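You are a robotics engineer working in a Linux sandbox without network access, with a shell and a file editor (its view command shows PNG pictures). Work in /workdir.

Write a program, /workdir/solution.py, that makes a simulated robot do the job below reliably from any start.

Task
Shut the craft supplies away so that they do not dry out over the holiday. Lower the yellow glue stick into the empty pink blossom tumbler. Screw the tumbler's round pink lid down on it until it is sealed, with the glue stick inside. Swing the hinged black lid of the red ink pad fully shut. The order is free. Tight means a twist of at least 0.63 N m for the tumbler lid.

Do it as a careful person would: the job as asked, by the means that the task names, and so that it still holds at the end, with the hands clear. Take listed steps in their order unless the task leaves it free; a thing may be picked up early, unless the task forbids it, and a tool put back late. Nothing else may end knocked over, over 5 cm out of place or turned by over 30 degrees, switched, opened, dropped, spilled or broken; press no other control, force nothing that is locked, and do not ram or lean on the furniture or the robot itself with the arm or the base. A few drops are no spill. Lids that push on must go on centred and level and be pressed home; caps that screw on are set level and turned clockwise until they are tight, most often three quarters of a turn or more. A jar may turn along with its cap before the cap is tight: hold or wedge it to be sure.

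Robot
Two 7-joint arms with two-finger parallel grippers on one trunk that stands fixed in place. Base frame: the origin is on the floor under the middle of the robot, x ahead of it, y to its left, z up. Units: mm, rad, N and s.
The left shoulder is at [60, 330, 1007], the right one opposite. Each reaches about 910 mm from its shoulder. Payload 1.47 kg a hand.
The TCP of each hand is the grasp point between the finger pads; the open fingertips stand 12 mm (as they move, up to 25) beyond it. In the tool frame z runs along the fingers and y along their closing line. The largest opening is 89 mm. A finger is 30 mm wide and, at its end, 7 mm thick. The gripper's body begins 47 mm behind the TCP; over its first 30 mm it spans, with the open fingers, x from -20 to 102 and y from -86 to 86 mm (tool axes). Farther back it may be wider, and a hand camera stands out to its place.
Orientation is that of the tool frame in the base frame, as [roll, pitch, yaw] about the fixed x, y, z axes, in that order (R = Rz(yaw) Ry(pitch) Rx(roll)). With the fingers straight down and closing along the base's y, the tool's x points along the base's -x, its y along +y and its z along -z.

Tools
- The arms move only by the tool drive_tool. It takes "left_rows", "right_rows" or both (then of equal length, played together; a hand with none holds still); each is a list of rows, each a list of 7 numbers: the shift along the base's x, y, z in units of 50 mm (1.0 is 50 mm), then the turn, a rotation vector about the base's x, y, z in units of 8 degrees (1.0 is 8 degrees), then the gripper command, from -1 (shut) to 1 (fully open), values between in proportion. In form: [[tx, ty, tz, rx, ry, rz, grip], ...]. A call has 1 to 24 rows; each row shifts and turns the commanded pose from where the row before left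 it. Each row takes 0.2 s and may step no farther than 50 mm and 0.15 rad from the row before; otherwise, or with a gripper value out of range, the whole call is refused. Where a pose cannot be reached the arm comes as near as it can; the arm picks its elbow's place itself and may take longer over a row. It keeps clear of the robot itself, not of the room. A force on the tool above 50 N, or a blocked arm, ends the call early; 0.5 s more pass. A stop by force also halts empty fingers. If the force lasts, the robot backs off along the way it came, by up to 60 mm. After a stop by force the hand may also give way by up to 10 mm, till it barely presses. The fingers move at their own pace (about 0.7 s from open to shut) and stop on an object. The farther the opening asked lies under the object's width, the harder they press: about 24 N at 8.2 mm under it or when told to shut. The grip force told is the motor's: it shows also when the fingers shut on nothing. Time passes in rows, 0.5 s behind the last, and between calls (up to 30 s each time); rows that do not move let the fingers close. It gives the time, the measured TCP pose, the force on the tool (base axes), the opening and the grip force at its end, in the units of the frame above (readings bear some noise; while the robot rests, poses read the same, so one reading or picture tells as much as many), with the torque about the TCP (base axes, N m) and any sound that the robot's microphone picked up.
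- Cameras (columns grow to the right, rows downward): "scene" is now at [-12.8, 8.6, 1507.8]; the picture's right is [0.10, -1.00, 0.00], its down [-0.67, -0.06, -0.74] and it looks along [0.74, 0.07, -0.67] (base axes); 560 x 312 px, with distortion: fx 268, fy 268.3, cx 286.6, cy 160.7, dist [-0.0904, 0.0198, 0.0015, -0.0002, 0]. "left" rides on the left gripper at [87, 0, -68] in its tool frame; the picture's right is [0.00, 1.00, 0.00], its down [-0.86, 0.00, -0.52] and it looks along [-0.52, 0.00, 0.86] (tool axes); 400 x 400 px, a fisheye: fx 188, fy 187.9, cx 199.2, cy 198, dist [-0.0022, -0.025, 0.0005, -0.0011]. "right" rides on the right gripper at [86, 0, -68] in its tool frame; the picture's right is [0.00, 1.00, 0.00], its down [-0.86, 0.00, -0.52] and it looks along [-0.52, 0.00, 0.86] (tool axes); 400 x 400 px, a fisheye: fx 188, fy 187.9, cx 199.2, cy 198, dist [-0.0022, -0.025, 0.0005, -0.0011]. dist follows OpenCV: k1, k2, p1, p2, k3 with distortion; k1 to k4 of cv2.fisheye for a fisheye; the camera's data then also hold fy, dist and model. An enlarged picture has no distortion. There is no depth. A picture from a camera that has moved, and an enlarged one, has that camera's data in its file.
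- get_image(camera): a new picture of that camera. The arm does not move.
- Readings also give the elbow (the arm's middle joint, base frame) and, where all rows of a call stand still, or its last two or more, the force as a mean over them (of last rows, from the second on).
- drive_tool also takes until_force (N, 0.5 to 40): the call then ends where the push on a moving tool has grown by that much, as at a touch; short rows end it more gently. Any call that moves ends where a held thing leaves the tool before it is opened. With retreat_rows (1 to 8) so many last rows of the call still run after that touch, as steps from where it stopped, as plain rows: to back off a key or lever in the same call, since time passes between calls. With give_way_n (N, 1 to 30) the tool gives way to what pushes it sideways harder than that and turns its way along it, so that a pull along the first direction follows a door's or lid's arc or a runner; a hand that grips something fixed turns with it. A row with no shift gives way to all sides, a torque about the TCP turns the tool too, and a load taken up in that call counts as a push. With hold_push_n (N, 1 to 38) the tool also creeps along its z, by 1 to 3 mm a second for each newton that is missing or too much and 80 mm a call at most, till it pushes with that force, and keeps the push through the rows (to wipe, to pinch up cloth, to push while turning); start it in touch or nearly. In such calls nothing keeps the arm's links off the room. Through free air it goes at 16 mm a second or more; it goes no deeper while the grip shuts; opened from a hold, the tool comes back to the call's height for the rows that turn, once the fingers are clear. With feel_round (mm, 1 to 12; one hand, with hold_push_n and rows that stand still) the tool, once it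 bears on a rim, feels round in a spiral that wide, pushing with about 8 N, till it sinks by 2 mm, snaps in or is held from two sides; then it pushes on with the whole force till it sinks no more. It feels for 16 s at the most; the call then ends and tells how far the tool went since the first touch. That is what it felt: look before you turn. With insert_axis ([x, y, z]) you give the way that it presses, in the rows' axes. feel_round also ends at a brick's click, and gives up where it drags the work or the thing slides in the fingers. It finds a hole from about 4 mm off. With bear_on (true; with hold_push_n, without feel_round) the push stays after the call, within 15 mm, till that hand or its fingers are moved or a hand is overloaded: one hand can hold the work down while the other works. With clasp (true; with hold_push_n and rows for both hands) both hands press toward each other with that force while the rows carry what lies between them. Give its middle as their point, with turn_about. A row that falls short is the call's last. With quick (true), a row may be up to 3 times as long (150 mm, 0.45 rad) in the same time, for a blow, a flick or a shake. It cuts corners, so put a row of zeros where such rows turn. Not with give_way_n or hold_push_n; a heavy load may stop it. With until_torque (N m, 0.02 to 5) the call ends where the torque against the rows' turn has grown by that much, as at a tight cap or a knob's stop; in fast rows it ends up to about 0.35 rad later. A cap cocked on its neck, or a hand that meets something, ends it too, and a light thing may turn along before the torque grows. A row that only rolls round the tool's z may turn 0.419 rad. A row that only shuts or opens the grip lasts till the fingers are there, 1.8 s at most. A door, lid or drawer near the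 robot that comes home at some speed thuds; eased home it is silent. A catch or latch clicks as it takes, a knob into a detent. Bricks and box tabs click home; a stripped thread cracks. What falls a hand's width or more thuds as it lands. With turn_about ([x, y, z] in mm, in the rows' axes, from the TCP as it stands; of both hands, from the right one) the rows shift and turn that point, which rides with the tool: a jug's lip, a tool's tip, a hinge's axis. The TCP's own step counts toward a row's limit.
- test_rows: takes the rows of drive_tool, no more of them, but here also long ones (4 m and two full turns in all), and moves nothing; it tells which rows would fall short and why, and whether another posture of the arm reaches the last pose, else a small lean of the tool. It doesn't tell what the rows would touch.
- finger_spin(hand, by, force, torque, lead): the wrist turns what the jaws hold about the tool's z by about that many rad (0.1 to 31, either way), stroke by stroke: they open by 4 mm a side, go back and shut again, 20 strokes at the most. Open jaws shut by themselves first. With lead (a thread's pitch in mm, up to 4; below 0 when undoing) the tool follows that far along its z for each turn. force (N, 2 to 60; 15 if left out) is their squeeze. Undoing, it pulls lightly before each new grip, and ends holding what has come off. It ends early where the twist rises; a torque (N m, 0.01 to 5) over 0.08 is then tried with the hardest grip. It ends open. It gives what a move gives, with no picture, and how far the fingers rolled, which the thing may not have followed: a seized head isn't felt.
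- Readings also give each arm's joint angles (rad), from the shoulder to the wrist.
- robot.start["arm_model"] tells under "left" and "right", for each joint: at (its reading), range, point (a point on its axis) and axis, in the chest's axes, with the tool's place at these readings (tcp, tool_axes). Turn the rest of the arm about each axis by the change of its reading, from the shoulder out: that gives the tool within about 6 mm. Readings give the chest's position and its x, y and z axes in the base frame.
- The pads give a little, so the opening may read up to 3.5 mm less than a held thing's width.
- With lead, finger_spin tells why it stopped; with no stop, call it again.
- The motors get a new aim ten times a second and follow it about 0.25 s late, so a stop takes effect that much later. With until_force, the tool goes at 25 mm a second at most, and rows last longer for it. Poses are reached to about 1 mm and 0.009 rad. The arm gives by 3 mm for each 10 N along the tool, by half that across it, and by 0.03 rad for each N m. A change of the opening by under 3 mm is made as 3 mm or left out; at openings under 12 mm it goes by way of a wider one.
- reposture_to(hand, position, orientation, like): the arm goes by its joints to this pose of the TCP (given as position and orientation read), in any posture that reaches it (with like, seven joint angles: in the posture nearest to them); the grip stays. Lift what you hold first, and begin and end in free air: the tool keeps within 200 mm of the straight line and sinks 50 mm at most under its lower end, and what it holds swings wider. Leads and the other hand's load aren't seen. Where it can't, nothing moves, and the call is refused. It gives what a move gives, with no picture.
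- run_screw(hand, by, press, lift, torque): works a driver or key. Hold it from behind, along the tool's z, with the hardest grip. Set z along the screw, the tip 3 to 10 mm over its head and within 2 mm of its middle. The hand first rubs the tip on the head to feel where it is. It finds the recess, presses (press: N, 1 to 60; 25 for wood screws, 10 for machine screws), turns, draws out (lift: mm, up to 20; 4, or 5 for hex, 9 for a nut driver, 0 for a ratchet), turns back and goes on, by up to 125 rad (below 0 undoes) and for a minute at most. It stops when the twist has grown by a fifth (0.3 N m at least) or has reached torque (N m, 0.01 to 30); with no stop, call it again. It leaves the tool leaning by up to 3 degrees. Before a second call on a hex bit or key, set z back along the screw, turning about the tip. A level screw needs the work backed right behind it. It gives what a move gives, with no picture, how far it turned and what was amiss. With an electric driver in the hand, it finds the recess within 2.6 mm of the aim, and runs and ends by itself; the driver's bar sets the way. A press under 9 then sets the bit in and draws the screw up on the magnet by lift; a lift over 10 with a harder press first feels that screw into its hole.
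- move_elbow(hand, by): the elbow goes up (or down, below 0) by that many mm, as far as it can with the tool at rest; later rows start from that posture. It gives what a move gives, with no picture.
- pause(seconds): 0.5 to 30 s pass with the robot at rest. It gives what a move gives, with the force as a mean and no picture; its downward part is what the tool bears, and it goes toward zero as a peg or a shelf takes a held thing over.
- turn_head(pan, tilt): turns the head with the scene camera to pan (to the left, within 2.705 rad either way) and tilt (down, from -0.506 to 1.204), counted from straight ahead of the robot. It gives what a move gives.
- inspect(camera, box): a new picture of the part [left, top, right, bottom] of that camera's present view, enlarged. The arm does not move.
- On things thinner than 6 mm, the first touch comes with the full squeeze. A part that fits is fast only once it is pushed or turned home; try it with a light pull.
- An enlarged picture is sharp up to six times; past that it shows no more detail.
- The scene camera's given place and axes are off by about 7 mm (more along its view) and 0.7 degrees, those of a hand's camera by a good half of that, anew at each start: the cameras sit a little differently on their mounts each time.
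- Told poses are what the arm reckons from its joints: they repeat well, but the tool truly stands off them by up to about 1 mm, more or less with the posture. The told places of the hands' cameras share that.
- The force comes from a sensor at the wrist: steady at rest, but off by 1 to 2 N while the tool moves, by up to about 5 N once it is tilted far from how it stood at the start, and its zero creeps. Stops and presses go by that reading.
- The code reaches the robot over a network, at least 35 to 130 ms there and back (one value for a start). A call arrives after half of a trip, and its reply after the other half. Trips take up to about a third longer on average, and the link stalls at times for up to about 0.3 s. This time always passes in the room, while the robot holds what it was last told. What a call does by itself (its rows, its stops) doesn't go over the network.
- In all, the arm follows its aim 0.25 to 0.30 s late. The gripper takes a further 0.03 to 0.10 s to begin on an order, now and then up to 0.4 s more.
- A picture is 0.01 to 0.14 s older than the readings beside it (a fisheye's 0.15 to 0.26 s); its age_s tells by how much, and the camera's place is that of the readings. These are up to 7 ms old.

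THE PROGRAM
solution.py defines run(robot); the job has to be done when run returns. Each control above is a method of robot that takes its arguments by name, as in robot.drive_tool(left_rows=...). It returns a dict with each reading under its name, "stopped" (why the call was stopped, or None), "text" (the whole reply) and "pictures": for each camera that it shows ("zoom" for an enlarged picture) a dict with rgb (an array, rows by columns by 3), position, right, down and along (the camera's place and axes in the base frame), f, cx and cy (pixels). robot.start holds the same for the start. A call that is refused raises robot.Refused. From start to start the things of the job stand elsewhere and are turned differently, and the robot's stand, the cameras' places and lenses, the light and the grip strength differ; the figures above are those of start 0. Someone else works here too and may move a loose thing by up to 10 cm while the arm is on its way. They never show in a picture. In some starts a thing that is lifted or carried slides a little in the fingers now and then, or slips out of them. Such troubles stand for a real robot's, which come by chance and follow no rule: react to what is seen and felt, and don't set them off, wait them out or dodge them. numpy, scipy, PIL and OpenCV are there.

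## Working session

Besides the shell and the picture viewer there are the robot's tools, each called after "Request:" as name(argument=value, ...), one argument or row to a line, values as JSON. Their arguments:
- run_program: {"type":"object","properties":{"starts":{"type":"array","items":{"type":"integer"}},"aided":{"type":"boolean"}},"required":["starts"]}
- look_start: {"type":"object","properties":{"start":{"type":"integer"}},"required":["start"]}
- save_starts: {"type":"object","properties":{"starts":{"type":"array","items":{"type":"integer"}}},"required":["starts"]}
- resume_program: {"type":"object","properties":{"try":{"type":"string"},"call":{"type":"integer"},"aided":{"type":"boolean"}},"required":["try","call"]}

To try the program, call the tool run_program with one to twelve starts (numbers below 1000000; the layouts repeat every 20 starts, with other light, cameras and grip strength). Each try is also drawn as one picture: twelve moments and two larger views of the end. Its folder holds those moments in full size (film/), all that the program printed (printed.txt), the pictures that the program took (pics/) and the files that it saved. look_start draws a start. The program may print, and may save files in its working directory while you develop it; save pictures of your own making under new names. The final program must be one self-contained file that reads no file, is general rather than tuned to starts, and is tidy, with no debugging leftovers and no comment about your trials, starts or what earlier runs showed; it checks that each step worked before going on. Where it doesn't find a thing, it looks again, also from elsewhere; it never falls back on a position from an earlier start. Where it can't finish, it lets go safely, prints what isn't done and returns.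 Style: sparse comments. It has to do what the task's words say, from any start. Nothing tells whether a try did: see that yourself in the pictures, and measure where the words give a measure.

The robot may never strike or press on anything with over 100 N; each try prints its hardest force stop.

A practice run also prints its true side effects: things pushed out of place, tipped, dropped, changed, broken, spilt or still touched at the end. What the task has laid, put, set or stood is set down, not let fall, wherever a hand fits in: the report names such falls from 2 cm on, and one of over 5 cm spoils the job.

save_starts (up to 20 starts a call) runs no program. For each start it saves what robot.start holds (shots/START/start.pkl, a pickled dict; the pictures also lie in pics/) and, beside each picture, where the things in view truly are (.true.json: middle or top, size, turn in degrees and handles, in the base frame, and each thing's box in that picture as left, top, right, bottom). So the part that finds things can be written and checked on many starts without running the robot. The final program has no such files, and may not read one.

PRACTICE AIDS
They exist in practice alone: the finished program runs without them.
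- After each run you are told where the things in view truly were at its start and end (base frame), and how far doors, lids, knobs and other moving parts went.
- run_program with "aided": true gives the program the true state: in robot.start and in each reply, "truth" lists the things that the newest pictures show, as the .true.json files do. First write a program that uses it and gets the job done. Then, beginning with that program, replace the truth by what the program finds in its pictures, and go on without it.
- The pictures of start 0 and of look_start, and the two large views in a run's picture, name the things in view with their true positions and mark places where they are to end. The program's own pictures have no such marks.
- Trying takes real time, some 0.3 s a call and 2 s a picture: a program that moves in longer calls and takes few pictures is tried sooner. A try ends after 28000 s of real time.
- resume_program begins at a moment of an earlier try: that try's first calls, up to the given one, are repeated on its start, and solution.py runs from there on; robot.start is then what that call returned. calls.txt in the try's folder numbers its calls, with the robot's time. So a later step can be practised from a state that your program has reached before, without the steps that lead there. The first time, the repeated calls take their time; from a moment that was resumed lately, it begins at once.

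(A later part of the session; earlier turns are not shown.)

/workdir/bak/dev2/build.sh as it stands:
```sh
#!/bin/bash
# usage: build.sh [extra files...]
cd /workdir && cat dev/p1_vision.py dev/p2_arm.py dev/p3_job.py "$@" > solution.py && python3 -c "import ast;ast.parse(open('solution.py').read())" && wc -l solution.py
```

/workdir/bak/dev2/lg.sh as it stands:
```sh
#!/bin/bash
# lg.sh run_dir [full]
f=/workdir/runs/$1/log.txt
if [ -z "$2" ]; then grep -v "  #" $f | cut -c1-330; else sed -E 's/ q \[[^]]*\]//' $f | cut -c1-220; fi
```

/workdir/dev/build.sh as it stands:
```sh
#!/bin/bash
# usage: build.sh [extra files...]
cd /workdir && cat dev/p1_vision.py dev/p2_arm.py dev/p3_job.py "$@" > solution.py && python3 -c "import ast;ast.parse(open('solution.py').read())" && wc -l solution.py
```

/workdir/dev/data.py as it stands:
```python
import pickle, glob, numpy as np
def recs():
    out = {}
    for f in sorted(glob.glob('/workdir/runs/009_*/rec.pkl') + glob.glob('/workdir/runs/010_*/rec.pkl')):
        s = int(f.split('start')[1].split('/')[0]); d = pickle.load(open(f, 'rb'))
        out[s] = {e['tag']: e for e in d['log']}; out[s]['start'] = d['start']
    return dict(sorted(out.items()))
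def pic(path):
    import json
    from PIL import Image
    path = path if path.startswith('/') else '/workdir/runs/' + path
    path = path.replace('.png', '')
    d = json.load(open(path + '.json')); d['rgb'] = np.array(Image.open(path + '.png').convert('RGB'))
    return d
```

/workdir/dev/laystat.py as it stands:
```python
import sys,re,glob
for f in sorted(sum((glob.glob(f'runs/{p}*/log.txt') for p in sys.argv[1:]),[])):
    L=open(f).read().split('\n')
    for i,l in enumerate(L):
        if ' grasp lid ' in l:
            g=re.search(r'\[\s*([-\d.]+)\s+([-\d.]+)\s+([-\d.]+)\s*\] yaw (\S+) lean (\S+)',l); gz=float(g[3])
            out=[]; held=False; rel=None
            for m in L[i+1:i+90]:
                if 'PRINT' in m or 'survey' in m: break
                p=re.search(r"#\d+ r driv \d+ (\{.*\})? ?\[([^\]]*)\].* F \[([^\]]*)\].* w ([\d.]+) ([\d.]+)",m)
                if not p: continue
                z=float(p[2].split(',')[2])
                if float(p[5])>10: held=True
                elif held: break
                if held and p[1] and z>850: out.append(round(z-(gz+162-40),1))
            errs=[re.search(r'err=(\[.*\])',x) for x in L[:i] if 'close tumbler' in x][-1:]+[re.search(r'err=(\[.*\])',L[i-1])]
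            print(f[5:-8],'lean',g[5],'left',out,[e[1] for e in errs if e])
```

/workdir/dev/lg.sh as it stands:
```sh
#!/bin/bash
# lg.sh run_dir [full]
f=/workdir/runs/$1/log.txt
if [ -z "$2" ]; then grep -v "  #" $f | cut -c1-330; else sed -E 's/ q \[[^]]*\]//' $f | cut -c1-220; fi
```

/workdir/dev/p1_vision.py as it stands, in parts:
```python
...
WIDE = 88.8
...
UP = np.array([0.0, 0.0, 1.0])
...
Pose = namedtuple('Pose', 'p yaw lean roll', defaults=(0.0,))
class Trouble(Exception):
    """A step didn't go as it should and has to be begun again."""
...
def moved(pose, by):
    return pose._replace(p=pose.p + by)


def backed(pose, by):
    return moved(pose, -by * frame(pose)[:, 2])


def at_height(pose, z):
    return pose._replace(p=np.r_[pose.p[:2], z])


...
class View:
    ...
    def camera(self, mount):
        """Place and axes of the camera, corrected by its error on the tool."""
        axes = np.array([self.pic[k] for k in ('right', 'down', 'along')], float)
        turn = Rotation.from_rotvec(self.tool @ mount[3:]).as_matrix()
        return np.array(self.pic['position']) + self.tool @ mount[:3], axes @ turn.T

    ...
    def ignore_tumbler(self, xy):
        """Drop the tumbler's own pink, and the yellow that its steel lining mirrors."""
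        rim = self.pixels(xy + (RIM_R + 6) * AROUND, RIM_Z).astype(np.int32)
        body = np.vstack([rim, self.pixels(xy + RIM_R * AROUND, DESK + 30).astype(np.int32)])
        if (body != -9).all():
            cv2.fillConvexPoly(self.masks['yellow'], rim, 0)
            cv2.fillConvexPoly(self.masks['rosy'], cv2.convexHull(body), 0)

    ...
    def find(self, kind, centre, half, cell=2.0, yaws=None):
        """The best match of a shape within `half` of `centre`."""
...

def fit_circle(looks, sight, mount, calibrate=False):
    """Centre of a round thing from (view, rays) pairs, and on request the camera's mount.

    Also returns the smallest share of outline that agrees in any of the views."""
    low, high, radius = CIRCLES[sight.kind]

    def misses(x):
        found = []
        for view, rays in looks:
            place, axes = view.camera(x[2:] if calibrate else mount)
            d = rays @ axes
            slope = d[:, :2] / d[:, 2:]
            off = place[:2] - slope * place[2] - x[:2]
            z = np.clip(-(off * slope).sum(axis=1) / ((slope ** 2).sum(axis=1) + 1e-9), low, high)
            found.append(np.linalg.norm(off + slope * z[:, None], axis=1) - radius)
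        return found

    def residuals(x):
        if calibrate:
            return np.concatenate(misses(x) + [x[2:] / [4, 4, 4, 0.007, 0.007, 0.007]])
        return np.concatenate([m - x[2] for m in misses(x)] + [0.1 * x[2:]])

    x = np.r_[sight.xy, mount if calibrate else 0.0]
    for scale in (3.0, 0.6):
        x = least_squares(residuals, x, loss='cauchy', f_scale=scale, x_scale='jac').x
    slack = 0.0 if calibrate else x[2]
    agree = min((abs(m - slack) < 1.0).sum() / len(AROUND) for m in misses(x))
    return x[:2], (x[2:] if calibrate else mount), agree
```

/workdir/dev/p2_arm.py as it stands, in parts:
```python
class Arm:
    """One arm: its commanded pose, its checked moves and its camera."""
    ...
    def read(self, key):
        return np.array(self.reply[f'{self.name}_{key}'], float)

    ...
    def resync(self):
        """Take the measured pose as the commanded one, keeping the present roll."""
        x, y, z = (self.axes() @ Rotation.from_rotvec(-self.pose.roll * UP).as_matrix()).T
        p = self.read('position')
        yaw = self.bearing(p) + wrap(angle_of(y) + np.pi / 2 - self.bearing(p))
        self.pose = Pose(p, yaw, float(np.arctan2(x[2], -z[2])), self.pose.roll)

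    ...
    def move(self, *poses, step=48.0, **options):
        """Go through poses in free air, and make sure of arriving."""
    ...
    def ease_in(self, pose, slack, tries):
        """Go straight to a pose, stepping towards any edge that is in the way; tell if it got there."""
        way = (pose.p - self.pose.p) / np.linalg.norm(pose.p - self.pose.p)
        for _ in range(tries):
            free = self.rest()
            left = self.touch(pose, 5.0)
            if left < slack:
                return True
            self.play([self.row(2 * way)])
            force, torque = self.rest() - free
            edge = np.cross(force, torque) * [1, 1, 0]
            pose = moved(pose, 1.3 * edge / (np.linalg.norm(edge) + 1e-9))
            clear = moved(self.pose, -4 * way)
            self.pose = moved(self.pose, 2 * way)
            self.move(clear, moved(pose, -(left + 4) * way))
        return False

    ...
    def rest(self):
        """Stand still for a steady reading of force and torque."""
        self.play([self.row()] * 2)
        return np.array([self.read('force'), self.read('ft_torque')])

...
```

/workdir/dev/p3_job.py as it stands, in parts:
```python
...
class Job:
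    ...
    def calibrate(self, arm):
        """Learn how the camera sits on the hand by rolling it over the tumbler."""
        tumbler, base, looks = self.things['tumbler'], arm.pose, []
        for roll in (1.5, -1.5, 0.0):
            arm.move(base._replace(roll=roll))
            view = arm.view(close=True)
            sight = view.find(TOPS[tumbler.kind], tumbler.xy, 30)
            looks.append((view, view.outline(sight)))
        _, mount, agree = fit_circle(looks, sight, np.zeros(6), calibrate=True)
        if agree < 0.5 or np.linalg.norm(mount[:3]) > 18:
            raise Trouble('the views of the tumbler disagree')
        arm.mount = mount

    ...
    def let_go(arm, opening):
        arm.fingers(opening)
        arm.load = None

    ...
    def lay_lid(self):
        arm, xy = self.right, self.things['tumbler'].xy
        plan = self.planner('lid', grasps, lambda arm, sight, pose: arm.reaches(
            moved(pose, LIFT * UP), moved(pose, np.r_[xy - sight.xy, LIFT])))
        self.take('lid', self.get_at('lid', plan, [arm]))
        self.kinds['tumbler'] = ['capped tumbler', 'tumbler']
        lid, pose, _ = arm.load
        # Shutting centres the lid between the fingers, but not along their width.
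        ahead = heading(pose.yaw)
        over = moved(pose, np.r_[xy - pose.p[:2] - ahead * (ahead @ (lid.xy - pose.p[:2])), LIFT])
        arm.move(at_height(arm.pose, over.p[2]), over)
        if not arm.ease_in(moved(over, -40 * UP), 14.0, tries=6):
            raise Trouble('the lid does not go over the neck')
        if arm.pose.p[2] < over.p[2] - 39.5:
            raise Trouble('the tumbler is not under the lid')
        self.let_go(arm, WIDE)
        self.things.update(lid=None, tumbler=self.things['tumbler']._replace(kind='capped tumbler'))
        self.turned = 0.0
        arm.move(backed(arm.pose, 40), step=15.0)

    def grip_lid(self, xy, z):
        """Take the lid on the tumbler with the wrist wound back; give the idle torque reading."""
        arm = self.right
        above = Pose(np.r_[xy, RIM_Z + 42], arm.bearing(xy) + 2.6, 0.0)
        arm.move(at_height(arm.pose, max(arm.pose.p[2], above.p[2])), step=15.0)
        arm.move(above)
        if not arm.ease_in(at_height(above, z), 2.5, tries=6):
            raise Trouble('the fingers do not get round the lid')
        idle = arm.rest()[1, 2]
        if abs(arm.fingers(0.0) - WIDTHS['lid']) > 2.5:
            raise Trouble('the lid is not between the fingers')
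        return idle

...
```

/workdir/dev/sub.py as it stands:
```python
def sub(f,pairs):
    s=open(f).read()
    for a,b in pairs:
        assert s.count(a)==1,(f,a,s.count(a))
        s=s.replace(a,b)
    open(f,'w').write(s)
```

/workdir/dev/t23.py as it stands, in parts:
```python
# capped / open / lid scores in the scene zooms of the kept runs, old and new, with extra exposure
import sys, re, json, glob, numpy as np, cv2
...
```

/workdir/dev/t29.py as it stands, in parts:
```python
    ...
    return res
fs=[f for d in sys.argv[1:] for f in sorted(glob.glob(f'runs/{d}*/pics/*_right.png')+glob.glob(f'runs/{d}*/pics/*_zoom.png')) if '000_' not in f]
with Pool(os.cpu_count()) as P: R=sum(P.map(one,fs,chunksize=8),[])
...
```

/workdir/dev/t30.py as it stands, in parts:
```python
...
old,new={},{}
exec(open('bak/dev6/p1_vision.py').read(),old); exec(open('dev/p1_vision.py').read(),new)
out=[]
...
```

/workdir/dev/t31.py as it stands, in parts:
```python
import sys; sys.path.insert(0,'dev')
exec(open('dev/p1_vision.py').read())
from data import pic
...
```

```bash
cd /workdir && dev/lg.sh 053_start2542 full | head -24
```

```text
 168.8   #2 r driv 2  [645.4, -30.6, 919.9] [-3.14, 0.0, -0.03] F [0.0, -0.9, -0.3] Tz 0.01 w 86.8 27.8 
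 171.5   #3 r driv 15 {'until_force': 5.0} [645.8, -30.2, 899.5] [-3.14, 0.0, -0.02] F [0.3, -0.2, 0.2] Tz 0.01 w 86.8 28.2 stopped in row 10 
 172.4   #4 r driv 1  [645.6, -30.2, 897.0] [-3.14, 0.0, -0.02] F [0.5, -0.7, -0.2] Tz 0.0 w 86.8 27.9 
 173.4   #5 r driv 2  [645.6, -30.2, 897.0] [-3.14, 0.0, -0.02] F [0.4, -0.5, -0.3] Tz 0.01 w 86.8 27.9 
 174.9   #6 r driv 4  [645.5, -30.2, 903.0] [-3.14, 0.0, -0.02] F [0.1, -0.1, -0.2] Tz 0.01 w 86.8 27.9 
 175.9   #7 r driv 2  [645.5, -30.2, 903.0] [-3.14, 0.0, -0.02] F [0.1, -0.3, 0.0] Tz 0.0 w 86.8 27.7 
 178.7   #8 r driv 12 {'until_force': 5.0} [645.7, -30.4, 889.8] [-3.14, -0.0, -0.02] F [-0.4, -0.7, 1.1] Tz 0.0 w 86.8 28.1 stopped in row 11 
 178.7 PRINT eased True [('blossom tumbler', [645.0, -30.0, 811.0], 0), ('tumbler lid', [646.0, -30.0, 884.0], 0)]
 180.2   #10 r driv 1  [645.0, -30.2, 889.9] [-3.14, -0.0, -0.02] F [-0.1, -0.4, 0.3] Tz 0.01 w 88.8 0.1 
 181.6   #11 r driv 4  [645.0, -30.8, 930.0] [-3.14, -0.0, -0.02] F [0.2, -0.6, 0.0] Tz 0.01 w 88.8 0.0 
 183.8   #12 r driv 4  [645.7, -30.0, 951.7] [-3.14, -0.0, -0.02] F [0.0, -0.5, 0.3] Tz 0.01 w 88.8 0.0 
 187.1   #13 r driv 9  [619.9, -400.1, 1078.3] [3.14, 0.0, -0.0] F [-0.4, -0.3, 0.1] Tz 0.01 w 88.8 0.0 
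 188.2 survey capped tumbler [664. -20.] s=0.61 err=[20. 10.] | None | None | None skew [0. 0.] padlid -0.0 truelid [[644.0, -30.0, 883.0], 0] truestick [[645.0, -31.0, 793.0], 0]
 193.2   #16 r driv 12  [663.4, -20.8, 948.5] [3.14, 0.01, 0.47] F [-0.2, 0.0, 0.2] Tz 0.01 w 88.8 0.0 
 194.1   #17 r driv 1  [664.0, -20.1, 951.3] [-3.14, -0.0, 0.48] F [-0.6, -0.7, -0.1] Tz 0.0 w 88.8 0.0 
 194.1    fit cap score 0.80 agree 0.78 [644.1 -30.3]
 194.1 look right high capped tumbler [644.1 -30.3] s=0.61 err=[ 0.1 -0.3]
 194.1 PRINT seal: the tumbler is not where it was seen
 196.7   #19 r driv 9  [620.3, -399.9, 1080.1] [-3.13, -0.0, 0.01] F [0.1, -0.1, 0.9] Tz 0.01 w 88.8 0.0 
 197.8 survey capped tumbler [644. -32.] s=0.60 err=[ 0. -2.] | None | None | None skew [-19.9 -10.3] padlid -0.0 truelid [[644.0, -30.0, 883.0], 0] truestick [[645.0, -31.0, 793.0], 0]
 202.1   #22 r driv 12  [644.4, -31.7, 950.6] [-3.14, -0.0, 1.08] F [-0.2, -0.1, 0.0] Tz 0.0 w 88.8 0.0 
 202.1    fit cap score 0.87 agree 0.78 [644.9 -30. ]
 202.1 look right high capped tumbler [644.9 -30. ] s=0.60 err=[0.9 0. ]
 203.7   #24 r driv 4 {'until_force': 10.0} [645.3, -29.6, 952.1] [-3.14, -0.0, 1.08] F [-0.1, -0.4, 0.2] Tz 0.0 w 88.8 0.0 
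```

```bash
cd /workdir && cat > /tmp/e.py <<'EOF'
import sys; sys.path.insert(0,'/workdir/dev')
from sub import sub
sub('/workdir/dev/p2_arm.py', [("(np.linalg.norm(edge) + 1e-9))", "(np.linalg.norm(edge) + 0.05))")])
sub('/workdir/dev/p3_job.py', [("np.linalg.norm(mount[:3]) > 18", "np.linalg.norm(mount[:3]) > 22")])
EOF
python3 /tmp/e.py; cat > dev/m9.py <<'EOF'

def MAIN(robot):
    job = Job(robot); arm = job.right
    arm.opening = 0.0; arm.pose = Pose(np.zeros(3), 0, 0); arm.resync(); over = arm.pose
    def truth():
        r = robot.get_image(camera='right'); t = {t['name']: t for t in r['truth']}
        return np.array(t['blossom tumbler']['centre']), np.array(t['tumbler lid']['centre']), t['tumbler lid']['tilt'], t['blossom tumbler']['tilt']
    touch = Arm.touch; lefts = []
    def tt(self, *a): r = touch(self, *a); lefts.append(round(r, 1)); return r
    Arm.touch = tt
    for off in [(0, 0), (2, 0), (-2, 0), (0, 2), (0, -2), (3, 0), (-3, 0), (2, 2), (-2, -2), (4, 0), (-4, 0), (3, -3), (5.5, 0)]:
        t, l, tilt, _ = truth()
        over = moved(over, np.r_[t[:2] - l[:2] + off, 0]); arm.move(over); lefts.clear()
        ok = arm.ease_in(moved(over, -40 * UP), 14.0, tries=6)
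        t2, l2, tilt2, tt2 = truth()
        print(off, 'tilt0', tilt, 'z0', l[2], ok, lefts, 'lid', (l2 - t2 * [1, 1, 0]).tolist(), 'tilt', tilt2, tt2, 'tumbler moved', (t2 - t)[:2].tolist())
        over = at_height(arm.pose, over.p[2]); arm.move(over, step=15.0)
EOF
dev/build.sh dev/trace.py dev/m9.py
```

```text
1149 solution.py
```

Request:
resume_program(
  try="049_start2542",
  call=99,
  aided=true,
)

```text
start 2542: the program ran to its end; ended at 263 s after 80 calls; force stops 0; side effects: tumbler/cap is still touched; picture: runs/054_start2542/film.png
truly, at the start (base frame, mm): glue stick middle [720.0, 120.0, 788.0], turned -90.0 degrees; tumbler top [740.0, 0.0, 744.0], turned -90.0 degrees; blossom tumbler middle [740.0, 0.0, 811.0], turned -90.0 degrees; ink pad lid middle [734.0, 250.0, 784.0], turned to 100.6 degrees (shut 0.0, open 180.0)
truly, at the end (base frame, mm): tumbler top [644.0, -45.0, 775.0], turned -90.0 degrees; blossom tumbler middle [644.0, -45.0, 842.0], turned -90.0 degrees; ink pad lid middle [686.0, 250.0, 755.0], turned to -0.0 degrees (shut 0.0, open 180.0); tumbler lid middle [645.0, -44.0, 914.0], turned -90.0 degrees; left desk drawer middle [749.0, 71.0, 653.0], slid to 0.0 (shut 0.0, open 330.0); white postcard middle [900.0, 0.0, 740.0], turned -84.0 degrees; coral felt pen cap middle [895.0, -195.0, 746.0], turned -87.0 degrees; rose highlighter cap middle [891.0, -214.0, 746.0], turned -83.0 degrees; ink pad middle [687.0, 250.0, 747.0], turned -90.0 degrees; pale pink highlighter cap middle [894.0, -229.0, 745.0], turned -82.0 degrees; pink postcard middle [890.0, 180.0, 740.0], turned -95.0 degrees; brown gel pen middle [930.0, -237.0, 745.0], turned -81.0 degrees; coral felt pen middle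 [951.0, -192.0, 745.0], turned -87.0 degrees; rose highlighter middle [947.0, -207.0, 745.0], turned -83.0 degrees; blue wave pen middle [928.0, -249.0, 745.0], turned -84.0 degrees; pale pink highlighter middle [950.0, -222.0, 745.0], turned -82.0 degrees
truly, parts that move: ink pad lid turns from 0 (shut) to 180 (open) degrees: 100.6 at the start, -0 to 100.6 on the way, -0 at the end; left desk drawer slides from 0 (shut) to 330 (open) mm: 0 at the start, 0 to 0 on the way, 0 at the end
(0, 0) tilt0 0 z0 913.0 True [9.9] lid [1.0, 0.0, 884.0] tilt 0 0 tumbler moved [0.0, -1.0]
(2, 0) tilt0 1 z0 914.0 True [10.0] lid [0.0, 1.0, 884.0] tilt 1 1 tumbler moved [2.0, -1.0]
(-2, 0) tilt0 1 z0 913.0 True [10.0] lid [0.0, 0.0, 884.0] tilt 1 1 tumbler moved [-2.0, 0.0]
(0, 2) tilt0 1 z0 914.0 True [10.2] lid [1.0, 1.0, 884.0] tilt 1 1 tumbler moved [0.0, 1.0]
(0, -2) tilt0 1 z0 914.0 True [10.3] lid [0.0, 1.0, 884.0] tilt 1 1 tumbler moved [0.0, -3.0]
(3, 0) tilt0 1 z0 913.0 True [10.1] lid [1.0, 0.0, 884.0] tilt 1 1 tumbler moved [3.0, 0.0]
(-3, 0) tilt0 1 z0 913.0 True [10.3] lid [1.0, 1.0, 884.0] tilt 1 1 tumbler moved [-3.0, -1.0]
(2, 2) tilt0 1 z0 913.0 True [10.1] lid [0.0, 1.0, 884.0] tilt 1 1 tumbler moved [2.0, 1.0]
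(-2, -2) tilt0 1 z0 914.0 True [10.1] lid [1.0, 1.0, 884.0] tilt 1 1 tumbler moved [-3.0, -3.0]
(4, 0) tilt0 1 z0 914.0 True [10.2] lid [0.0, 0.0, 884.0] tilt 1 1 tumbler moved [4.0, 0.0]
(-4, 0) tilt0 1 z0 914.0 True [10.2] lid [0.0, 1.0, 884.0] tilt 1 1 tumbler moved [-4.0, -1.0]
(3, -3) tilt0 1 z0 914.0 True [10.2] lid [0.0, 1.0, 884.0] tilt 1 1 tumbler moved [2.0, -4.0]
(5.5, 0) tilt0 1 z0 914.0 True [10.2] lid [1.0, 1.0, 884.0] tilt 1 1 tumbler moved [5.0, -1.0]
```

```bash
cd /workdir && cat > /tmp/e.py <<'EOF'
import sys; sys.path.insert(0,'/workdir/dev')
from sub import sub
sub('/workdir/dev/p3_job.py', [
("""        if not arm.ease_in(moved(over, -40 * UP), 14.0, tries=6):
            raise Trouble('the lid does not go over the neck')
        if arm.pose.p[2] < over.p[2] - 39.5:
            raise Trouble('the tumbler is not under the lid')
""", """        self.seat_lid(over.p[2] - 40)
"""),
("""    def grip_lid(self""", """    def seat_lid(self, z):
        \"\"\"Lower the held lid towards height z until it is over the neck, not just on the rim.\"\"\"
        arm = self.right
        empty = arm.rest()[0, 2]
        for _ in range(8):
            # A lid that has slid in the fingers stops early, but then lifts the tumbler by its thread.
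            caught = empty - arm.rest()[0, 2] > 1.2
            if arm.ease_in(at_height(arm.pose, z), 30.0 if caught else 14.0, tries=1):
                break
        else:
            raise Trouble('the lid does not go over the neck')
        if arm.pose.p[2] < z + 0.5:
            raise Trouble('the tumbler is not under the lid')

    def grip_lid(self"""),
])
EOF
python3 /tmp/e.py; cat > dev/m9.py <<'EOF'

def MAIN(robot):
    job = Job(robot); arm = job.right
    arm.opening = 0.0; arm.pose = Pose(np.zeros(3), 0, 0); arm.resync(); over = arm.pose
    def truth():
        r = robot.get_image(camera='right'); t = {t['name']: t for t in r['truth']}
        return np.array(t['blossom tumbler']['centre']), np.array(t['tumbler lid']['centre']), t['tumbler lid']['tilt'], t['blossom tumbler']['tilt']
    touch = Arm.touch; lefts = []
    def tt(self, *a): r = touch(self, *a); lefts.append((round(r, 1), (self.pose.p[:2] - t[:2]).round(1).tolist())); return r
    Arm.touch = tt
    t, l, tilt, _ = truth()
    over = moved(over, np.r_[t[:2] - l[:2] + OFF[:2], 0]); arm.move(over)
    try:
        job.seat_lid(over.p[2] - 40 - OFF[2]); ok = True
        job.let_go(arm, WIDE); arm.move(backed(arm.pose, 40), step=15.0)
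    except Trouble as e: ok = e
    t2, l2, tilt2, tt2 = truth()
    print(OFF, ok, lefts, 'lid', (l2 - t2 * [1, 1, 0]).tolist(), 'tilt', tilt2, tt2, 'tumbler moved', (t2 - t).tolist())
EOF
echo "OFF = np.array([3.0, 0, 0])" > dev/off.py; dev/build.sh dev/trace.py dev/m9.py dev/off.py
```

```text
1162 solution.py
```

Request:
resume_program(
  try="049_start2542",
  call=99,
  aided=true,
)

```text
start 2542: the program ran to its end; ended at 187 s after 15 calls; force stops 0; side effects: none; picture: runs/055_start2542/film.png
truly, at the start (base frame, mm): glue stick middle [720.0, 120.0, 788.0], turned -90.0 degrees; tumbler top [740.0, 0.0, 744.0], turned -90.0 degrees; blossom tumbler middle [740.0, 0.0, 811.0], turned -90.0 degrees; ink pad lid middle [734.0, 250.0, 784.0], turned to 100.6 degrees (shut 0.0, open 180.0)
truly, at the end (base frame, mm): tumbler top [646.0, -29.0, 744.0], turned -90.0 degrees; blossom tumbler middle [646.0, -29.0, 811.0], turned -90.0 degrees; ink pad lid middle [686.0, 250.0, 755.0], turned to -0.0 degrees (shut 0.0, open 180.0); tumbler lid middle [646.0, -29.0, 883.0], turned -89.0 degrees; left desk drawer middle [749.0, 71.0, 653.0], slid to 0.0 (shut 0.0, open 330.0); white postcard middle [900.0, 0.0, 740.0], turned -84.0 degrees; ink pad middle [687.0, 250.0, 747.0], turned -90.0 degrees; coral felt pen cap middle [895.0, -195.0, 746.0], turned -87.0 degrees; rose highlighter cap middle [891.0, -214.0, 746.0], turned -83.0 degrees; pale pink highlighter cap middle [894.0, -229.0, 745.0], turned -82.0 degrees; pink postcard middle [890.0, 180.0, 740.0], turned -95.0 degrees; brown gel pen middle [930.0, -237.0, 745.0], turned -81.0 degrees; coral felt pen middle [951.0, -192.0, 745.0], turned -87.0 degrees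; rose highlighter middle [947.0, -207.0, 745.0], turned -83.0 degrees; blue wave pen middle [928.0, -249.0, 745.0], turned -84.0 degrees; pale pink highlighter middle [950.0, -222.0, 745.0], turned -82.0 degrees
truly, parts that move: ink pad lid turns from 0 (shut) to 180 (open) degrees: 100.6 at the start, -0 to 100.6 on the way, -0 at the end; left desk drawer slides from 0 (shut) to 330 (open) mm: 0 at the start, 0 to 0 on the way, 0 at the end
[3. 0. 0.] True [(19.2, [3.4, -0.6]), (8.8, [2.3, -0.7])] lid [0.0, 0.0, 883.0] tilt 0 0 tumbler moved [2.0, 1.0, 0.0]
```

```bash
cd /workdir && echo "OFF = np.array([-4.0, 0, 0])" > dev/off.py; dev/build.sh dev/trace.py dev/m9.py dev/off.py
```

```text
1162 solution.py
```

Request:
resume_program(
  try="049_start2542",
  call=99,
  aided=true,
)

```text
start 2542: the program ran to its end; ended at 194 s after 21 calls; force stops 0; side effects: none; picture: runs/056_start2542/film.png
truly, at the start (base frame, mm): glue stick middle [720.0, 120.0, 788.0], turned -90.0 degrees; tumbler top [740.0, 0.0, 744.0], turned -90.0 degrees; blossom tumbler middle [740.0, 0.0, 811.0], turned -90.0 degrees; ink pad lid middle [734.0, 250.0, 784.0], turned to 100.6 degrees (shut 0.0, open 180.0)
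truly, at the end (base frame, mm): tumbler top [643.0, -30.0, 744.0], turned -90.0 degrees; blossom tumbler middle [643.0, -30.0, 811.0], turned -90.0 degrees; ink pad lid middle [686.0, 250.0, 755.0], turned to -0.0 degrees (shut 0.0, open 180.0); tumbler lid middle [643.0, -30.0, 883.0], turned -90.0 degrees; left desk drawer middle [749.0, 71.0, 653.0], slid to 0.0 (shut 0.0, open 330.0); white postcard middle [900.0, 0.0, 740.0], turned -84.0 degrees; ink pad middle [687.0, 250.0, 747.0], turned -90.0 degrees; coral felt pen cap middle [895.0, -195.0, 746.0], turned -87.0 degrees; rose highlighter cap middle [891.0, -214.0, 746.0], turned -83.0 degrees; pale pink highlighter cap middle [894.0, -229.0, 745.0], turned -82.0 degrees; pink postcard middle [890.0, 180.0, 740.0], turned -95.0 degrees; brown gel pen middle [930.0, -237.0, 745.0], turned -81.0 degrees; coral felt pen middle [951.0, -192.0, 745.0], turned -87.0 degrees; rose highlighter middle [947.0, -207.0, 745.0], turned -83.0 degrees; blue wave pen middle [928.0, -249.0, 745.0], turned -84.0 degrees; pale pink highlighter middle [950.0, -222.0, 745.0], turned -82.0 degrees
truly, parts that move: ink pad lid turns from 0 (shut) to 180 (open) degrees: 100.6 at the start, -0 to 100.6 on the way, -0 at the end; left desk drawer slides from 0 (shut) to 330 (open) mm: 0 at the start, 0 to 0 on the way, 0 at the end
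[-4.  0.  0.] True [(19.2, [-3.6, -0.6]), (17.5, [-2.6, -0.1]), (9.8, [-1.6, -0.5])] lid [0.0, 0.0, 883.0] tilt 0 0 tumbler moved [-1.0, 0.0, 0.0]
```

```bash
cd /workdir && echo "OFF = np.array([0, 0, 6.0])" > dev/off.py; dev/build.sh dev/trace.py dev/m9.py dev/off.py
```

```text
1162 solution.py
```

Request:
resume_program(
  try="049_start2542",
  call=99,
  aided=true,
)

```text
start 2542: the program ran to its end; ended at 186 s after 16 calls; force stops 0; side effects: none; picture: runs/057_start2542/film.png
truly, at the start (base frame, mm): glue stick middle [720.0, 120.0, 788.0], turned -90.0 degrees; tumbler top [740.0, 0.0, 744.0], turned -90.0 degrees; blossom tumbler middle [740.0, 0.0, 811.0], turned -90.0 degrees; ink pad lid middle [734.0, 250.0, 784.0], turned to 100.6 degrees (shut 0.0, open 180.0)
truly, at the end (base frame, mm): tumbler top [644.0, -30.0, 744.0], turned -90.0 degrees; blossom tumbler middle [644.0, -30.0, 811.0], turned -90.0 degrees; ink pad lid middle [686.0, 250.0, 755.0], turned to -0.0 degrees (shut 0.0, open 180.0); tumbler lid middle [644.0, -30.0, 883.0], turned -90.0 degrees; left desk drawer middle [749.0, 71.0, 653.0], slid to 0.0 (shut 0.0, open 330.0); white postcard middle [900.0, 0.0, 740.0], turned -84.0 degrees; ink pad middle [687.0, 250.0, 747.0], turned -90.0 degrees; coral felt pen cap middle [895.0, -195.0, 746.0], turned -87.0 degrees; rose highlighter cap middle [891.0, -214.0, 746.0], turned -83.0 degrees; pale pink highlighter cap middle [894.0, -229.0, 745.0], turned -82.0 degrees; pink postcard middle [890.0, 180.0, 740.0], turned -95.0 degrees; brown gel pen middle [930.0, -237.0, 745.0], turned -81.0 degrees; coral felt pen middle [951.0, -192.0, 745.0], turned -87.0 degrees; rose highlighter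 middle [947.0, -207.0, 745.0], turned -83.0 degrees; blue wave pen middle [928.0, -249.0, 745.0], turned -84.0 degrees; pale pink highlighter middle [950.0, -222.0, 745.0], turned -82.0 degrees
truly, parts that move: ink pad lid turns from 0 (shut) to 180 (open) degrees: 100.6 at the start, -0 to 100.6 on the way, -0 at the end; left desk drawer slides from 0 (shut) to 330 (open) mm: 0 at the start, 0 to 0 on the way, 0 at the end
[0. 0. 6.] True [(16.0, [0.4, -0.6]), (15.8, [-0.7, -0.6])] lid [0.0, 0.0, 883.0] tilt 0 0 tumbler moved [0.0, 0.0, 0.0]
```

```bash
cd /workdir && dev/build.sh dev/trace.py
```

```text
1143 solution.py
```

Request:
run_program(
  starts=[2628,2542,311],
  aided=true,
)

```text
start 2628: the program ran to its end; ended at 283 s after 168 calls; force stops 0; side effects: none; picture: runs/058_start2628/film.png
truly, at the start (base frame, mm): glue stick middle [720.0, 170.0, 788.0], turned -90.0 degrees; tumbler top [740.0, 50.0, 744.0], turned -90.0 degrees; blossom tumbler middle [740.0, 50.0, 811.0], turned -90.0 degrees; ink pad lid middle [734.0, 300.0, 784.0], turned to 100.6 degrees (shut 0.0, open 180.0)
truly, at the end (base frame, mm): glue stick middle [615.0, 32.0, 792.0], turned -104.0 degrees; tumbler top [617.0, 31.0, 744.0], turned -88.0 degrees; blossom tumbler middle [617.0, 31.0, 811.0], turned -88.0 degrees; ink pad lid middle [685.0, 300.0, 755.0], turned to -0.0 degrees (shut 0.0, open 180.0); ink pad middle [686.0, 300.0, 747.0], turned -90.0 degrees; tumbler lid middle [617.0, 31.0, 880.0], turned -76.0 degrees; lilac puffy sticker middle [865.0, 358.0, 741.0], turned -90.0 degrees; rose puffy sticker middle [895.0, 382.0, 741.0], turned -90.0 degrees; sticker sheet middle [900.0, 370.0, 740.0], turned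 -90.0 degrees; raised right page middle [955.0, -427.0, 786.0], its own corners [[843.0, -383.0, 753.0], [864.0, -508.0, 802.0], [1066.0, -476.0, 802.0], [1048.0, -351.0, 753.0]], 96% lying open
truly, parts that move: ink pad lid turns from 0 (shut) to 180 (open) degrees: 100.6 at the start, -0 to 100.6 on the way, -0 at the end; left desk drawer slides from 0 (shut) to 330 (open) mm: 0 at the start, 0 to 0 on the way, 0 at the end; brown gel pen tip slides from 0 (shut) to 4 (open) mm: -0 at the start, -0 to -0 on the way, -0 at the end; brown gel pen clip turns from 0 (shut) to 12 (open) degrees: -0 at the start, -0 to -0 on the way, -0 at the end
shut_pad: the pad is not where it was seen
The lid took 338 degrees and 0.86 N m.
All done.

start 2542: the program ran to its end; ended at 281 s after 153 calls; force stops 0; side effects: none; picture: runs/058_start2542/film.png
truly, at the start (base frame, mm): glue stick middle [720.0, 120.0, 788.0], turned -90.0 degrees; tumbler top [740.0, 0.0, 744.0], turned -90.0 degrees; blossom tumbler middle [740.0, 0.0, 811.0], turned -90.0 degrees; ink pad lid middle [734.0, 250.0, 784.0], turned to 100.6 degrees (shut 0.0, open 180.0)
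truly, at the end (base frame, mm): glue stick middle [647.0, -31.0, 792.0], turned -110.0 degrees; tumbler top [645.0, -29.0, 744.0], turned -90.0 degrees; blossom tumbler middle [645.0, -29.0, 811.0], turned -90.0 degrees; ink pad lid middle [684.0, 250.0, 755.0], turned to -0.0 degrees (shut 0.0, open 180.0); ink pad middle [685.0, 250.0, 747.0], turned -90.0 degrees; tumbler lid middle [645.0, -29.0, 880.0], turned -78.0 degrees; lilac puffy sticker middle [865.0, 308.0, 741.0], turned -90.0 degrees; rose puffy sticker middle [895.0, 332.0, 741.0], turned -90.0 degrees; brown gel pen tip middle [871.0, -246.0, 746.0], slid to -0.0 (shut 0.0, open 4.0); sticker sheet middle [900.0, 320.0, 740.0], turned -90.0 degrees
truly, parts that move: ink pad lid turns from 0 (shut) to 180 (open) degrees: 100.6 at the start, -0 to 100.6 on the way, -0 at the end; left desk drawer slides from 0 (shut) to 330 (open) mm: 0 at the start, 0 to 0 on the way, 0 at the end; brown gel pen tip slides from 0 (shut) to 4 (open) mm: -0 at the start, -0 to -0 on the way, -0 at the end; brown gel pen clip turns from 0 (shut) to 12 (open) degrees: -0 at the start, -0 to -0 on the way, -0 at the end
stow_stick: the tumbler is not where it was seen
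The lid took 339 degrees and 0.87 N m.
All done.

start 311: the program ran to its end; ended at 335 s after 198 calls; force stops 0; side effects: none; picture: runs/058_start311/film.png
truly, at the start (base frame, mm): glue stick middle [770.0, 70.0, 788.0], turned -90.0 degrees; tumbler top [790.0, -50.0, 744.0], turned -90.0 degrees; blossom tumbler middle [790.0, -50.0, 811.0], turned -90.0 degrees; ink pad lid middle [784.0, 200.0, 784.0], turned to 100.6 degrees (shut 0.0, open 180.0)
truly, at the end (base frame, mm): glue stick middle [660.0, -90.0, 792.0], turned -124.0 degrees; tumbler top [662.0, -90.0, 744.0], turned -120.0 degrees; blossom tumbler middle [662.0, -90.0, 811.0], turned -120.0 degrees; ink pad lid middle [735.0, 200.0, 755.0], turned to -0.0 degrees (shut 0.0, open 180.0); tumbler lid middle [662.0, -90.0, 880.0], turned -94.0 degrees; ink pad middle [736.0, 200.0, 747.0], turned -90.0 degrees
truly, parts that move: ink pad lid turns from 0 (shut) to 180 (open) degrees: 100.6 at the start, -0 to 100.6 on the way, -0 at the end; left desk drawer slides from 0 (shut) to 330 (open) mm: 0 at the start, 0 to 0 on the way, 0 at the end; brown gel pen tip slides from 0 (shut) to 4 (open) mm: -0 at the start, -0 to -0 on the way, -0 at the end; brown gel pen clip turns from 0 (shut) to 12 (open) degrees: -0 at the start, -0 to -0 on the way, -0 at the end
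stow_stick: the hand does not bear the weight of the tumbler
stow_stick: the tumbler is not where it was seen
The lid took 339 degrees and 0.88 N m.
All done.
```

```bash
cd /workdir && for s in 2628 2542 311; do echo == $s; grep -E "fit (lid|cap)|look.*(lid|capped)" runs/058_start$s/log.txt | cut -c1-130; done; python3 dev/laystat.py 058
```

```text
== 2628
 149.4    fit lid score 0.73 agree 0.99 [702.2 -98.6]
 149.4 look right high lid [702.2 -98.6] s=0.88 err=[2.2 1.4]
 155.9    fit lid score 0.77 agree 0.84 [ 700.6 -100.2]
 155.9 look right close lid [ 700.6 -100.2] s=0.88 err=[ 0.6 -0.2]
 196.8    fit cap score 0.86 agree 0.54 [618.4  31.2]
 196.8 look right high capped tumbler [618.4  31.2] s=0.85 err=[2.4 2.2]
 198.3    fit cap score 0.79 agree 0.48 [619.3  31. ]
 198.3 look right close capped tumbler [619.3  31. ] s=0.85 err=[3.3 2. ]
== 2542
 149.9    fit lid score 1.00 agree 0.99 [ 701.8 -150.4]
 149.9 look right high lid [ 701.8 -150.4] s=0.79 err=[ 1.8 -0.4]
 156.4    fit lid score 0.99 agree 0.97 [ 700.3 -150.6]
 156.4 look right close lid [ 700.3 -150.6] s=0.79 err=[ 0.3 -0.6]
 201.3    fit cap score 0.94 agree 0.86 [646.2 -29.2]
 201.3 look right high capped tumbler [646.2 -29.2] s=0.88 err=[ 1.2 -0.2]
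 203.9    fit cap score 0.92 agree 0.78 [644.5 -28.6]
 203.9 look right close capped tumbler [644.5 -28.6] s=0.88 err=[-0.5  0.4]
== 311
 174.2    fit lid score 1.00 agree 1.00 [ 751.7 -199.2]
 174.2 look right high lid [ 751.7 -199.2] s=0.86 err=[1.7 0.8]
 180.9    fit lid score 0.99 agree 1.00 [ 749.8 -200.7]
 180.9 look right close lid [ 749.8 -200.7] s=0.86 err=[-0.2 -0.7]
 224.0    fit cap score 0.90 agree 0.64 [660.9 -90.2]
 224.0 look right high capped tumbler [660.9 -90.2] s=0.89 err=[ 0.9 -0.2]
 226.4    fit cap score 0.92 agree 0.56 [663.2 -89.4]
 226.4 look right close capped tumbler [663.2 -89.4] s=0.89 err=[3.2 0.6]
058_start2542 lean 0.00 left [11.3] ['[ 0.2 -0.3]', '[ 0.3 -0.6]']
058_start2628 lean 0.05 left [10.7] ['[0.3 0.1]', '[ 0.6 -0.2]']
058_start311 lean 0.10 left [11.9] ['[-0.2 -0.5]', '[-0.2 -0.7]']
```

```bash
cd /workdir && cat > dev/t32.py <<'EOF'
import sys,glob,os; sys.path.insert(0,'dev')
import numpy as np
from multiprocessing import Pool
from data import pic
old,new={},{}
exec(open('bak/dev6/p1_vision.py').read(),old); exec(open('dev/p1_vision.py').read(),new)
np.set_printoptions(precision=0,suppress=True)
def one(f):
    p=pic(os.path.abspath(f))
    if p['position'][2]<1300: return None
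    r=[]
    for m in (old,new):
        v=m['View'](p); a=(np.array([660.,0]),(300,520),4.0)
        t=[v.find(k,*a) for k in ('tumbler','capped tumbler')]; best=max(t,key=lambda s:s.score)
        v.ignore_tumbler(best.xy); l=v.find('lid',*a)
        r.append((best.kind,t[0].score,t[1].score,best.xy,l.score,l.xy))
    return f,r
fs=[f for d in sys.argv[1:] for f in sorted(glob.glob(f'runs/{d}*/pics/*_zoom.png'))]
with Pool(2) as P: R=[r for r in P.map(one,fs,chunksize=8) if r]
for f,(o,n) in R:
    if o[0]!=n[0] or np.linalg.norm(o[3]-n[3])>9 or (o[4]>0.25)!=(n[4]>0.25) or (o[4]>0.25 and np.linalg.norm(o[5]-n[5])>9):
        print(f[5:-4].replace('/pics',''),*[f'| {x[0]} {x[1]:.2f} {x[2]:.2f} {x[3]} lid {x[4]:.2f} {x[5]}' for x in (o,n)])
cap=[n for f,(o,n) in R if n[0]!='tumbler']; op=[n for f,(o,n) in R if n[0]=='tumbler']
print(len(R),'capped',len(cap),'min cap score %.2f'%min(n[2] for n in cap),'false lid max %.2f'%max(n[4] for n in cap),'open',len(op),'lid scores',np.round(100*np.sort([n[4] for n in op])[:8]))
v=new['View'](pic('049_start2628/pics/240_right')); s=v.find('lid',np.array([700.,-100]),110)
print(new['fit_circle']([(v,np.zeros((0,3)))],s,v.mount)[::2])
EOF
time OMP_NUM_THREADS=1 python3 dev/t32.py 040 041 042 046 049 058
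```

```text
040_start302/194_zoom | capped tumbler 0.29 0.76 [620.  44.] lid 0.22 [ 960. -196.] | capped tumbler 0.29 0.76 [620.  44.] lid 0.74 [780.  52.]
040_start303/144_zoom | capped tumbler 0.28 0.64 [644. -56.] lid 0.22 [ 864. -272.] | capped tumbler 0.28 0.64 [644. -56.] lid 0.26 [780.  88.]
040_start311/211_zoom | capped tumbler 0.29 0.81 [636. -36.] lid 0.26 [ 944. -260.] | capped tumbler 0.29 0.81 [636. -36.] lid 0.32 [800. -44.]
040_start311/217_zoom | capped tumbler 0.29 0.81 [636. -36.] lid 0.28 [ 944. -264.] | capped tumbler 0.29 0.81 [636. -36.] lid 0.33 [800. -44.]
040_start311/222_zoom | capped tumbler 0.29 0.81 [636. -36.] lid 0.26 [ 948. -276.] | capped tumbler 0.29 0.81 [636. -36.] lid 0.33 [800. -44.]
040_start311/228_zoom | capped tumbler 0.29 0.81 [636. -36.] lid 0.27 [ 948. -276.] | capped tumbler 0.29 0.81 [636. -36.] lid 0.33 [800. -44.]
040_start311/233_zoom | capped tumbler 0.29 0.81 [636. -36.] lid 0.27 [ 944. -260.] | capped tumbler 0.29 0.81 [636. -36.] lid 0.32 [800. -44.]
040_start311/239_zoom | capped tumbler 0.29 0.81 [636. -36.] lid 0.27 [ 944. -260.] | capped tumbler 0.29 0.81 [636. -36.] lid 0.33 [800. -44.]
040_start311/244_zoom | capped tumbler 0.29 0.81 [636. -36.] lid 0.28 [ 944. -260.] | capped tumbler 0.29 0.81 [636. -36.] lid 0.32 [800. -44.]
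040_start311/251_zoom | capped tumbler 0.29 0.81 [636. -36.] lid 0.27 [ 944. -260.] | capped tumbler 0.29 0.81 [636. -36.] lid 0.32 [800. -44.]
040_start311/256_zoom | capped tumbler 0.29 0.81 [636. -36.] lid 0.26 [ 948. -276.] | capped tumbler 0.29 0.81 [636. -36.] lid 0.33 [800. -44.]
040_start311/261_zoom | capped tumbler 0.29 0.81 [636. -36.] lid 0.27 [ 944. -260.] | capped tumbler 0.29 0.81 [636. -36.] lid 0.33 [800. -44.]
040_start311/268_zoom | capped tumbler 0.29 0.81 [636. -36.] lid 0.27 [ 948. -276.] | capped tumbler 0.29 0.81 [636. -36.] lid 0.32 [800. -48.]
040_start312/180_zoom | capped tumbler 0.29 0.78 [660. -84.] lid 0.27 [ 960. -328.] | capped tumbler 0.29 0.78 [660. -84.] lid 0.70 [ 828. -104.]
040_start313/186_zoom | capped tumbler 0.28 0.68 [672. -64.] lid 0.22 [ 960. -264.] | capped tumbler 0.28 0.68 [672. -64.] lid 0.64 [908. -88.]
040_start317/186_zoom | capped tumbler 0.28 0.73 [644.  -4.] lid 0.24 [ 876. -212.] | capped tumbler 0.28 0.73 [644.  -4.] lid 0.38 [848. 204.]
041_start1036/155_zoom | capped tumbler 0.29 0.75 [628. -76.] lid 0.25 [ 840. -280.] | capped tumbler 0.29 0.75 [628. -76.] lid 0.40 [768. 132.]
041_start1057/005_zoom | tumbler 0.83 0.07 [676.  -4.] lid 0.25 [ 888. -216.] | tumbler 0.83 0.02 [676.  -4.] lid 0.96 [ 636. -148.]
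041_start1057/023_zoom | tumbler 0.83 0.07 [676.  -4.] lid 0.24 [ 888. -216.] | tumbler 0.83 0.02 [676.  -4.] lid 0.96 [ 636. -148.]
041_start1057/055_zoom | tumbler 0.85 0.18 [628. -32.] lid 0.24 [ 888. -208.] | tumbler 0.85 0.16 [628. -32.] lid 0.96 [ 636. -148.]
041_start1057/063_zoom | tumbler 0.85 0.07 [712. -84.] lid 0.24 [ 888. -208.] | tumbler 0.85 0.03 [712. -84.] lid 0.96 [ 636. -148.]
041_start1057/086_zoom | tumbler 0.84 0.08 [644. -60.] lid 0.24 [ 888. -216.] | tumbler 0.84 0.05 [644. -60.] lid 0.96 [ 636. -148.]
041_start1057/124_zoom | tumbler 0.82 0.07 [648. -64.] lid 0.25 [ 888. -216.] | tumbler 0.82 0.02 [648. -64.] lid 0.95 [ 636. -148.]
041_start1121/176_zoom | capped tumbler 0.29 0.76 [ 680. -144.] lid 0.20 [ 948. -356.] | capped tumbler 0.29 0.76 [ 680. -144.] lid 0.31 [ 848. -176.]
041_start311/218_zoom | capped tumbler 0.29 0.78 [648. -68.] lid 0.28 [ 948. -276.] | capped tumbler 0.29 0.78 [648. -68.] lid 0.32 [816. -84.]
042_start2063/156_zoom | capped tumbler 0.28 0.59 [632. -52.] lid 0.21 [ 848. -268.] | capped tumbler 0.28 0.59 [632. -52.] lid 0.55 [792. -56.]
042_start2126/196_zoom | capped tumbler 0.29 0.77 [604. -84.] lid 0.23 [ 896. -276.] | capped tumbler 0.29 0.77 [604. -84.] lid 0.74 [ 760. -104.]
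042_start2168/223_zoom | capped tumbler 0.29 0.79 [604.  24.] lid 0.25 [ 888. -160.] | capped tumbler 0.29 0.79 [604.  24.] lid 0.41 [844. 248.]
046_start2231/187_zoom | capped tumbler 0.28 0.62 [684. -96.] lid 0.20 [956. 160.] | capped tumbler 0.28 0.62 [684. -96.] lid 0.49 [ 864. -124.]
046_start2273/178_zoom | capped tumbler 0.29 0.73 [656. -52.] lid 0.27 [ 956. -256.] | capped tumbler 0.29 0.73 [656. -52.] lid 0.66 [824. -72.]
046_start2315/201_zoom | capped tumbler 0.29 0.80 [624.   4.] lid 0.24 [ 952. -204.] | capped tumbler 0.29 0.80 [624.   4.] lid 0.53 [784.   8.]
046_start2336/163_zoom | capped tumbler 0.29 0.60 [ 628. -108.] lid 0.24 [764. -64.] | capped tumbler 0.29 0.60 [ 628. -108.] lid 0.66 [772. -76.]
046_start2357/182_zoom | capped tumbler 0.28 0.63 [616. -20.] lid 0.22 [836. -40.] | capped tumbler 0.28 0.63 [616. -20.] lid 0.27 [836. -40.]
046_start2399/178_zoom | capped tumbler 0.28 0.64 [632.  -4.] lid 0.26 [ 804. -212.] | capped tumbler 0.28 0.64 [632.  -4.] lid 0.89 [796.  -4.]
046_start2404/168_zoom | capped tumbler 0.29 0.73 [656. -96.] lid 0.27 [ 960. -372.] | capped tumbler 0.29 0.73 [656. -96.] lid 0.42 [ 824. -124.]
046_start2425/157_zoom | capped tumbler 0.29 0.70 [ 640. -108.] lid 0.24 [ 856. -320.] | capped tumbler 0.29 0.70 [ 640. -108.] lid 0.41 [776. 100.]
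049_start2500/182_zoom | capped tumbler 0.29 0.70 [680. -80.] lid 0.20 [932.  52.] | capped tumbler 0.29 0.70 [680. -80.] lid 0.28 [ 920. -100.]
049_start2521/172_zoom | capped tumbler 0.29 0.76 [ 688. -124.] lid 0.20 [ 960. -344.] | capped tumbler 0.29 0.76 [ 688. -124.] lid 0.39 [ 860. -152.]
049_start2542/144_zoom | capped tumbler 0.29 0.43 [660. -20.] lid 0.24 [ 936. -200.] | capped tumbler 0.29 0.43 [660. -20.] lid 0.28 [896. -24.]
049_start2542/150_zoom | capped tumbler 0.27 0.43 [660. -24.] lid 0.21 [ 936. -200.] | capped tumbler 0.27 0.43 [660. -24.] lid 0.25 [888. -24.]
049_start2542/159_zoom | capped tumbler 0.29 0.44 [660. -20.] lid 0.23 [ 936. -200.] | capped tumbler 0.29 0.44 [660. -20.] lid 0.29 [896. -24.]
049_start2542/165_zoom | capped tumbler 0.29 0.44 [660. -20.] lid 0.23 [ 936. -200.] | capped tumbler 0.29 0.44 [660. -20.] lid 0.29 [896.  -8.]
049_start2542/181_zoom | capped tumbler 0.28 0.43 [660. -20.] lid 0.22 [ 936. -200.] | capped tumbler 0.28 0.43 [660. -20.] lid 0.33 [896. -24.]
049_start2542/188_zoom | capped tumbler 0.27 0.43 [660. -20.] lid 0.24 [ 936. -200.] | capped tumbler 0.27 0.43 [660. -20.] lid 0.30 [896. -24.]
049_start2542/209_zoom | capped tumbler 0.28 0.43 [660. -20.] lid 0.22 [ 936. -200.] | capped tumbler 0.28 0.43 [660. -20.] lid 0.28 [896. -20.]
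049_start2542/224_zoom | capped tumbler 0.29 0.44 [660. -20.] lid 0.24 [ 936. -200.] | capped tumbler 0.29 0.44 [660. -20.] lid 0.30 [896. -24.]
049_start2586/176_zoom | capped tumbler 0.29 0.71 [664. -64.] lid 0.25 [ 908. -268.] | capped tumbler 0.29 0.71 [664. -64.] lid 0.55 [836. -80.]
049_start2649/153_zoom | capped tumbler 0.28 0.58 [628. -40.] lid 0.21 [ 848. -252.] | capped tumbler 0.28 0.58 [628. -40.] lid 0.75 [792. -56.]
049_start2664/199_zoom | capped tumbler 0.29 0.69 [ 692. -136.] lid 0.22 [ 956. -364.] | capped tumbler 0.29 0.69 [ 692. -136.] lid 0.40 [ 892. -184.]
049_start2685/154_zoom | capped tumbler 0.29 0.69 [628. -92.] lid 0.20 [ 840. -300.] | capped tumbler 0.29 0.69 [628. -92.] lid 0.32 [760.  52.]
058_start2628/201_zoom | capped tumbler 0.28 0.77 [612.  48.] lid 0.22 [ 896. -132.] | capped tumbler 0.28 0.77 [612.  48.] lid 0.29 [868. 212.]
382 capped 84 min cap score 0.42 false lid max 0.89 open 298 lid scores [72. 72. 72. 75. 75. 76. 76. 76.]
(array([ 706., -104.]), np.float64(0.0))
real	0m44.758s
user	1m20.837s
sys	0m6.270s
```

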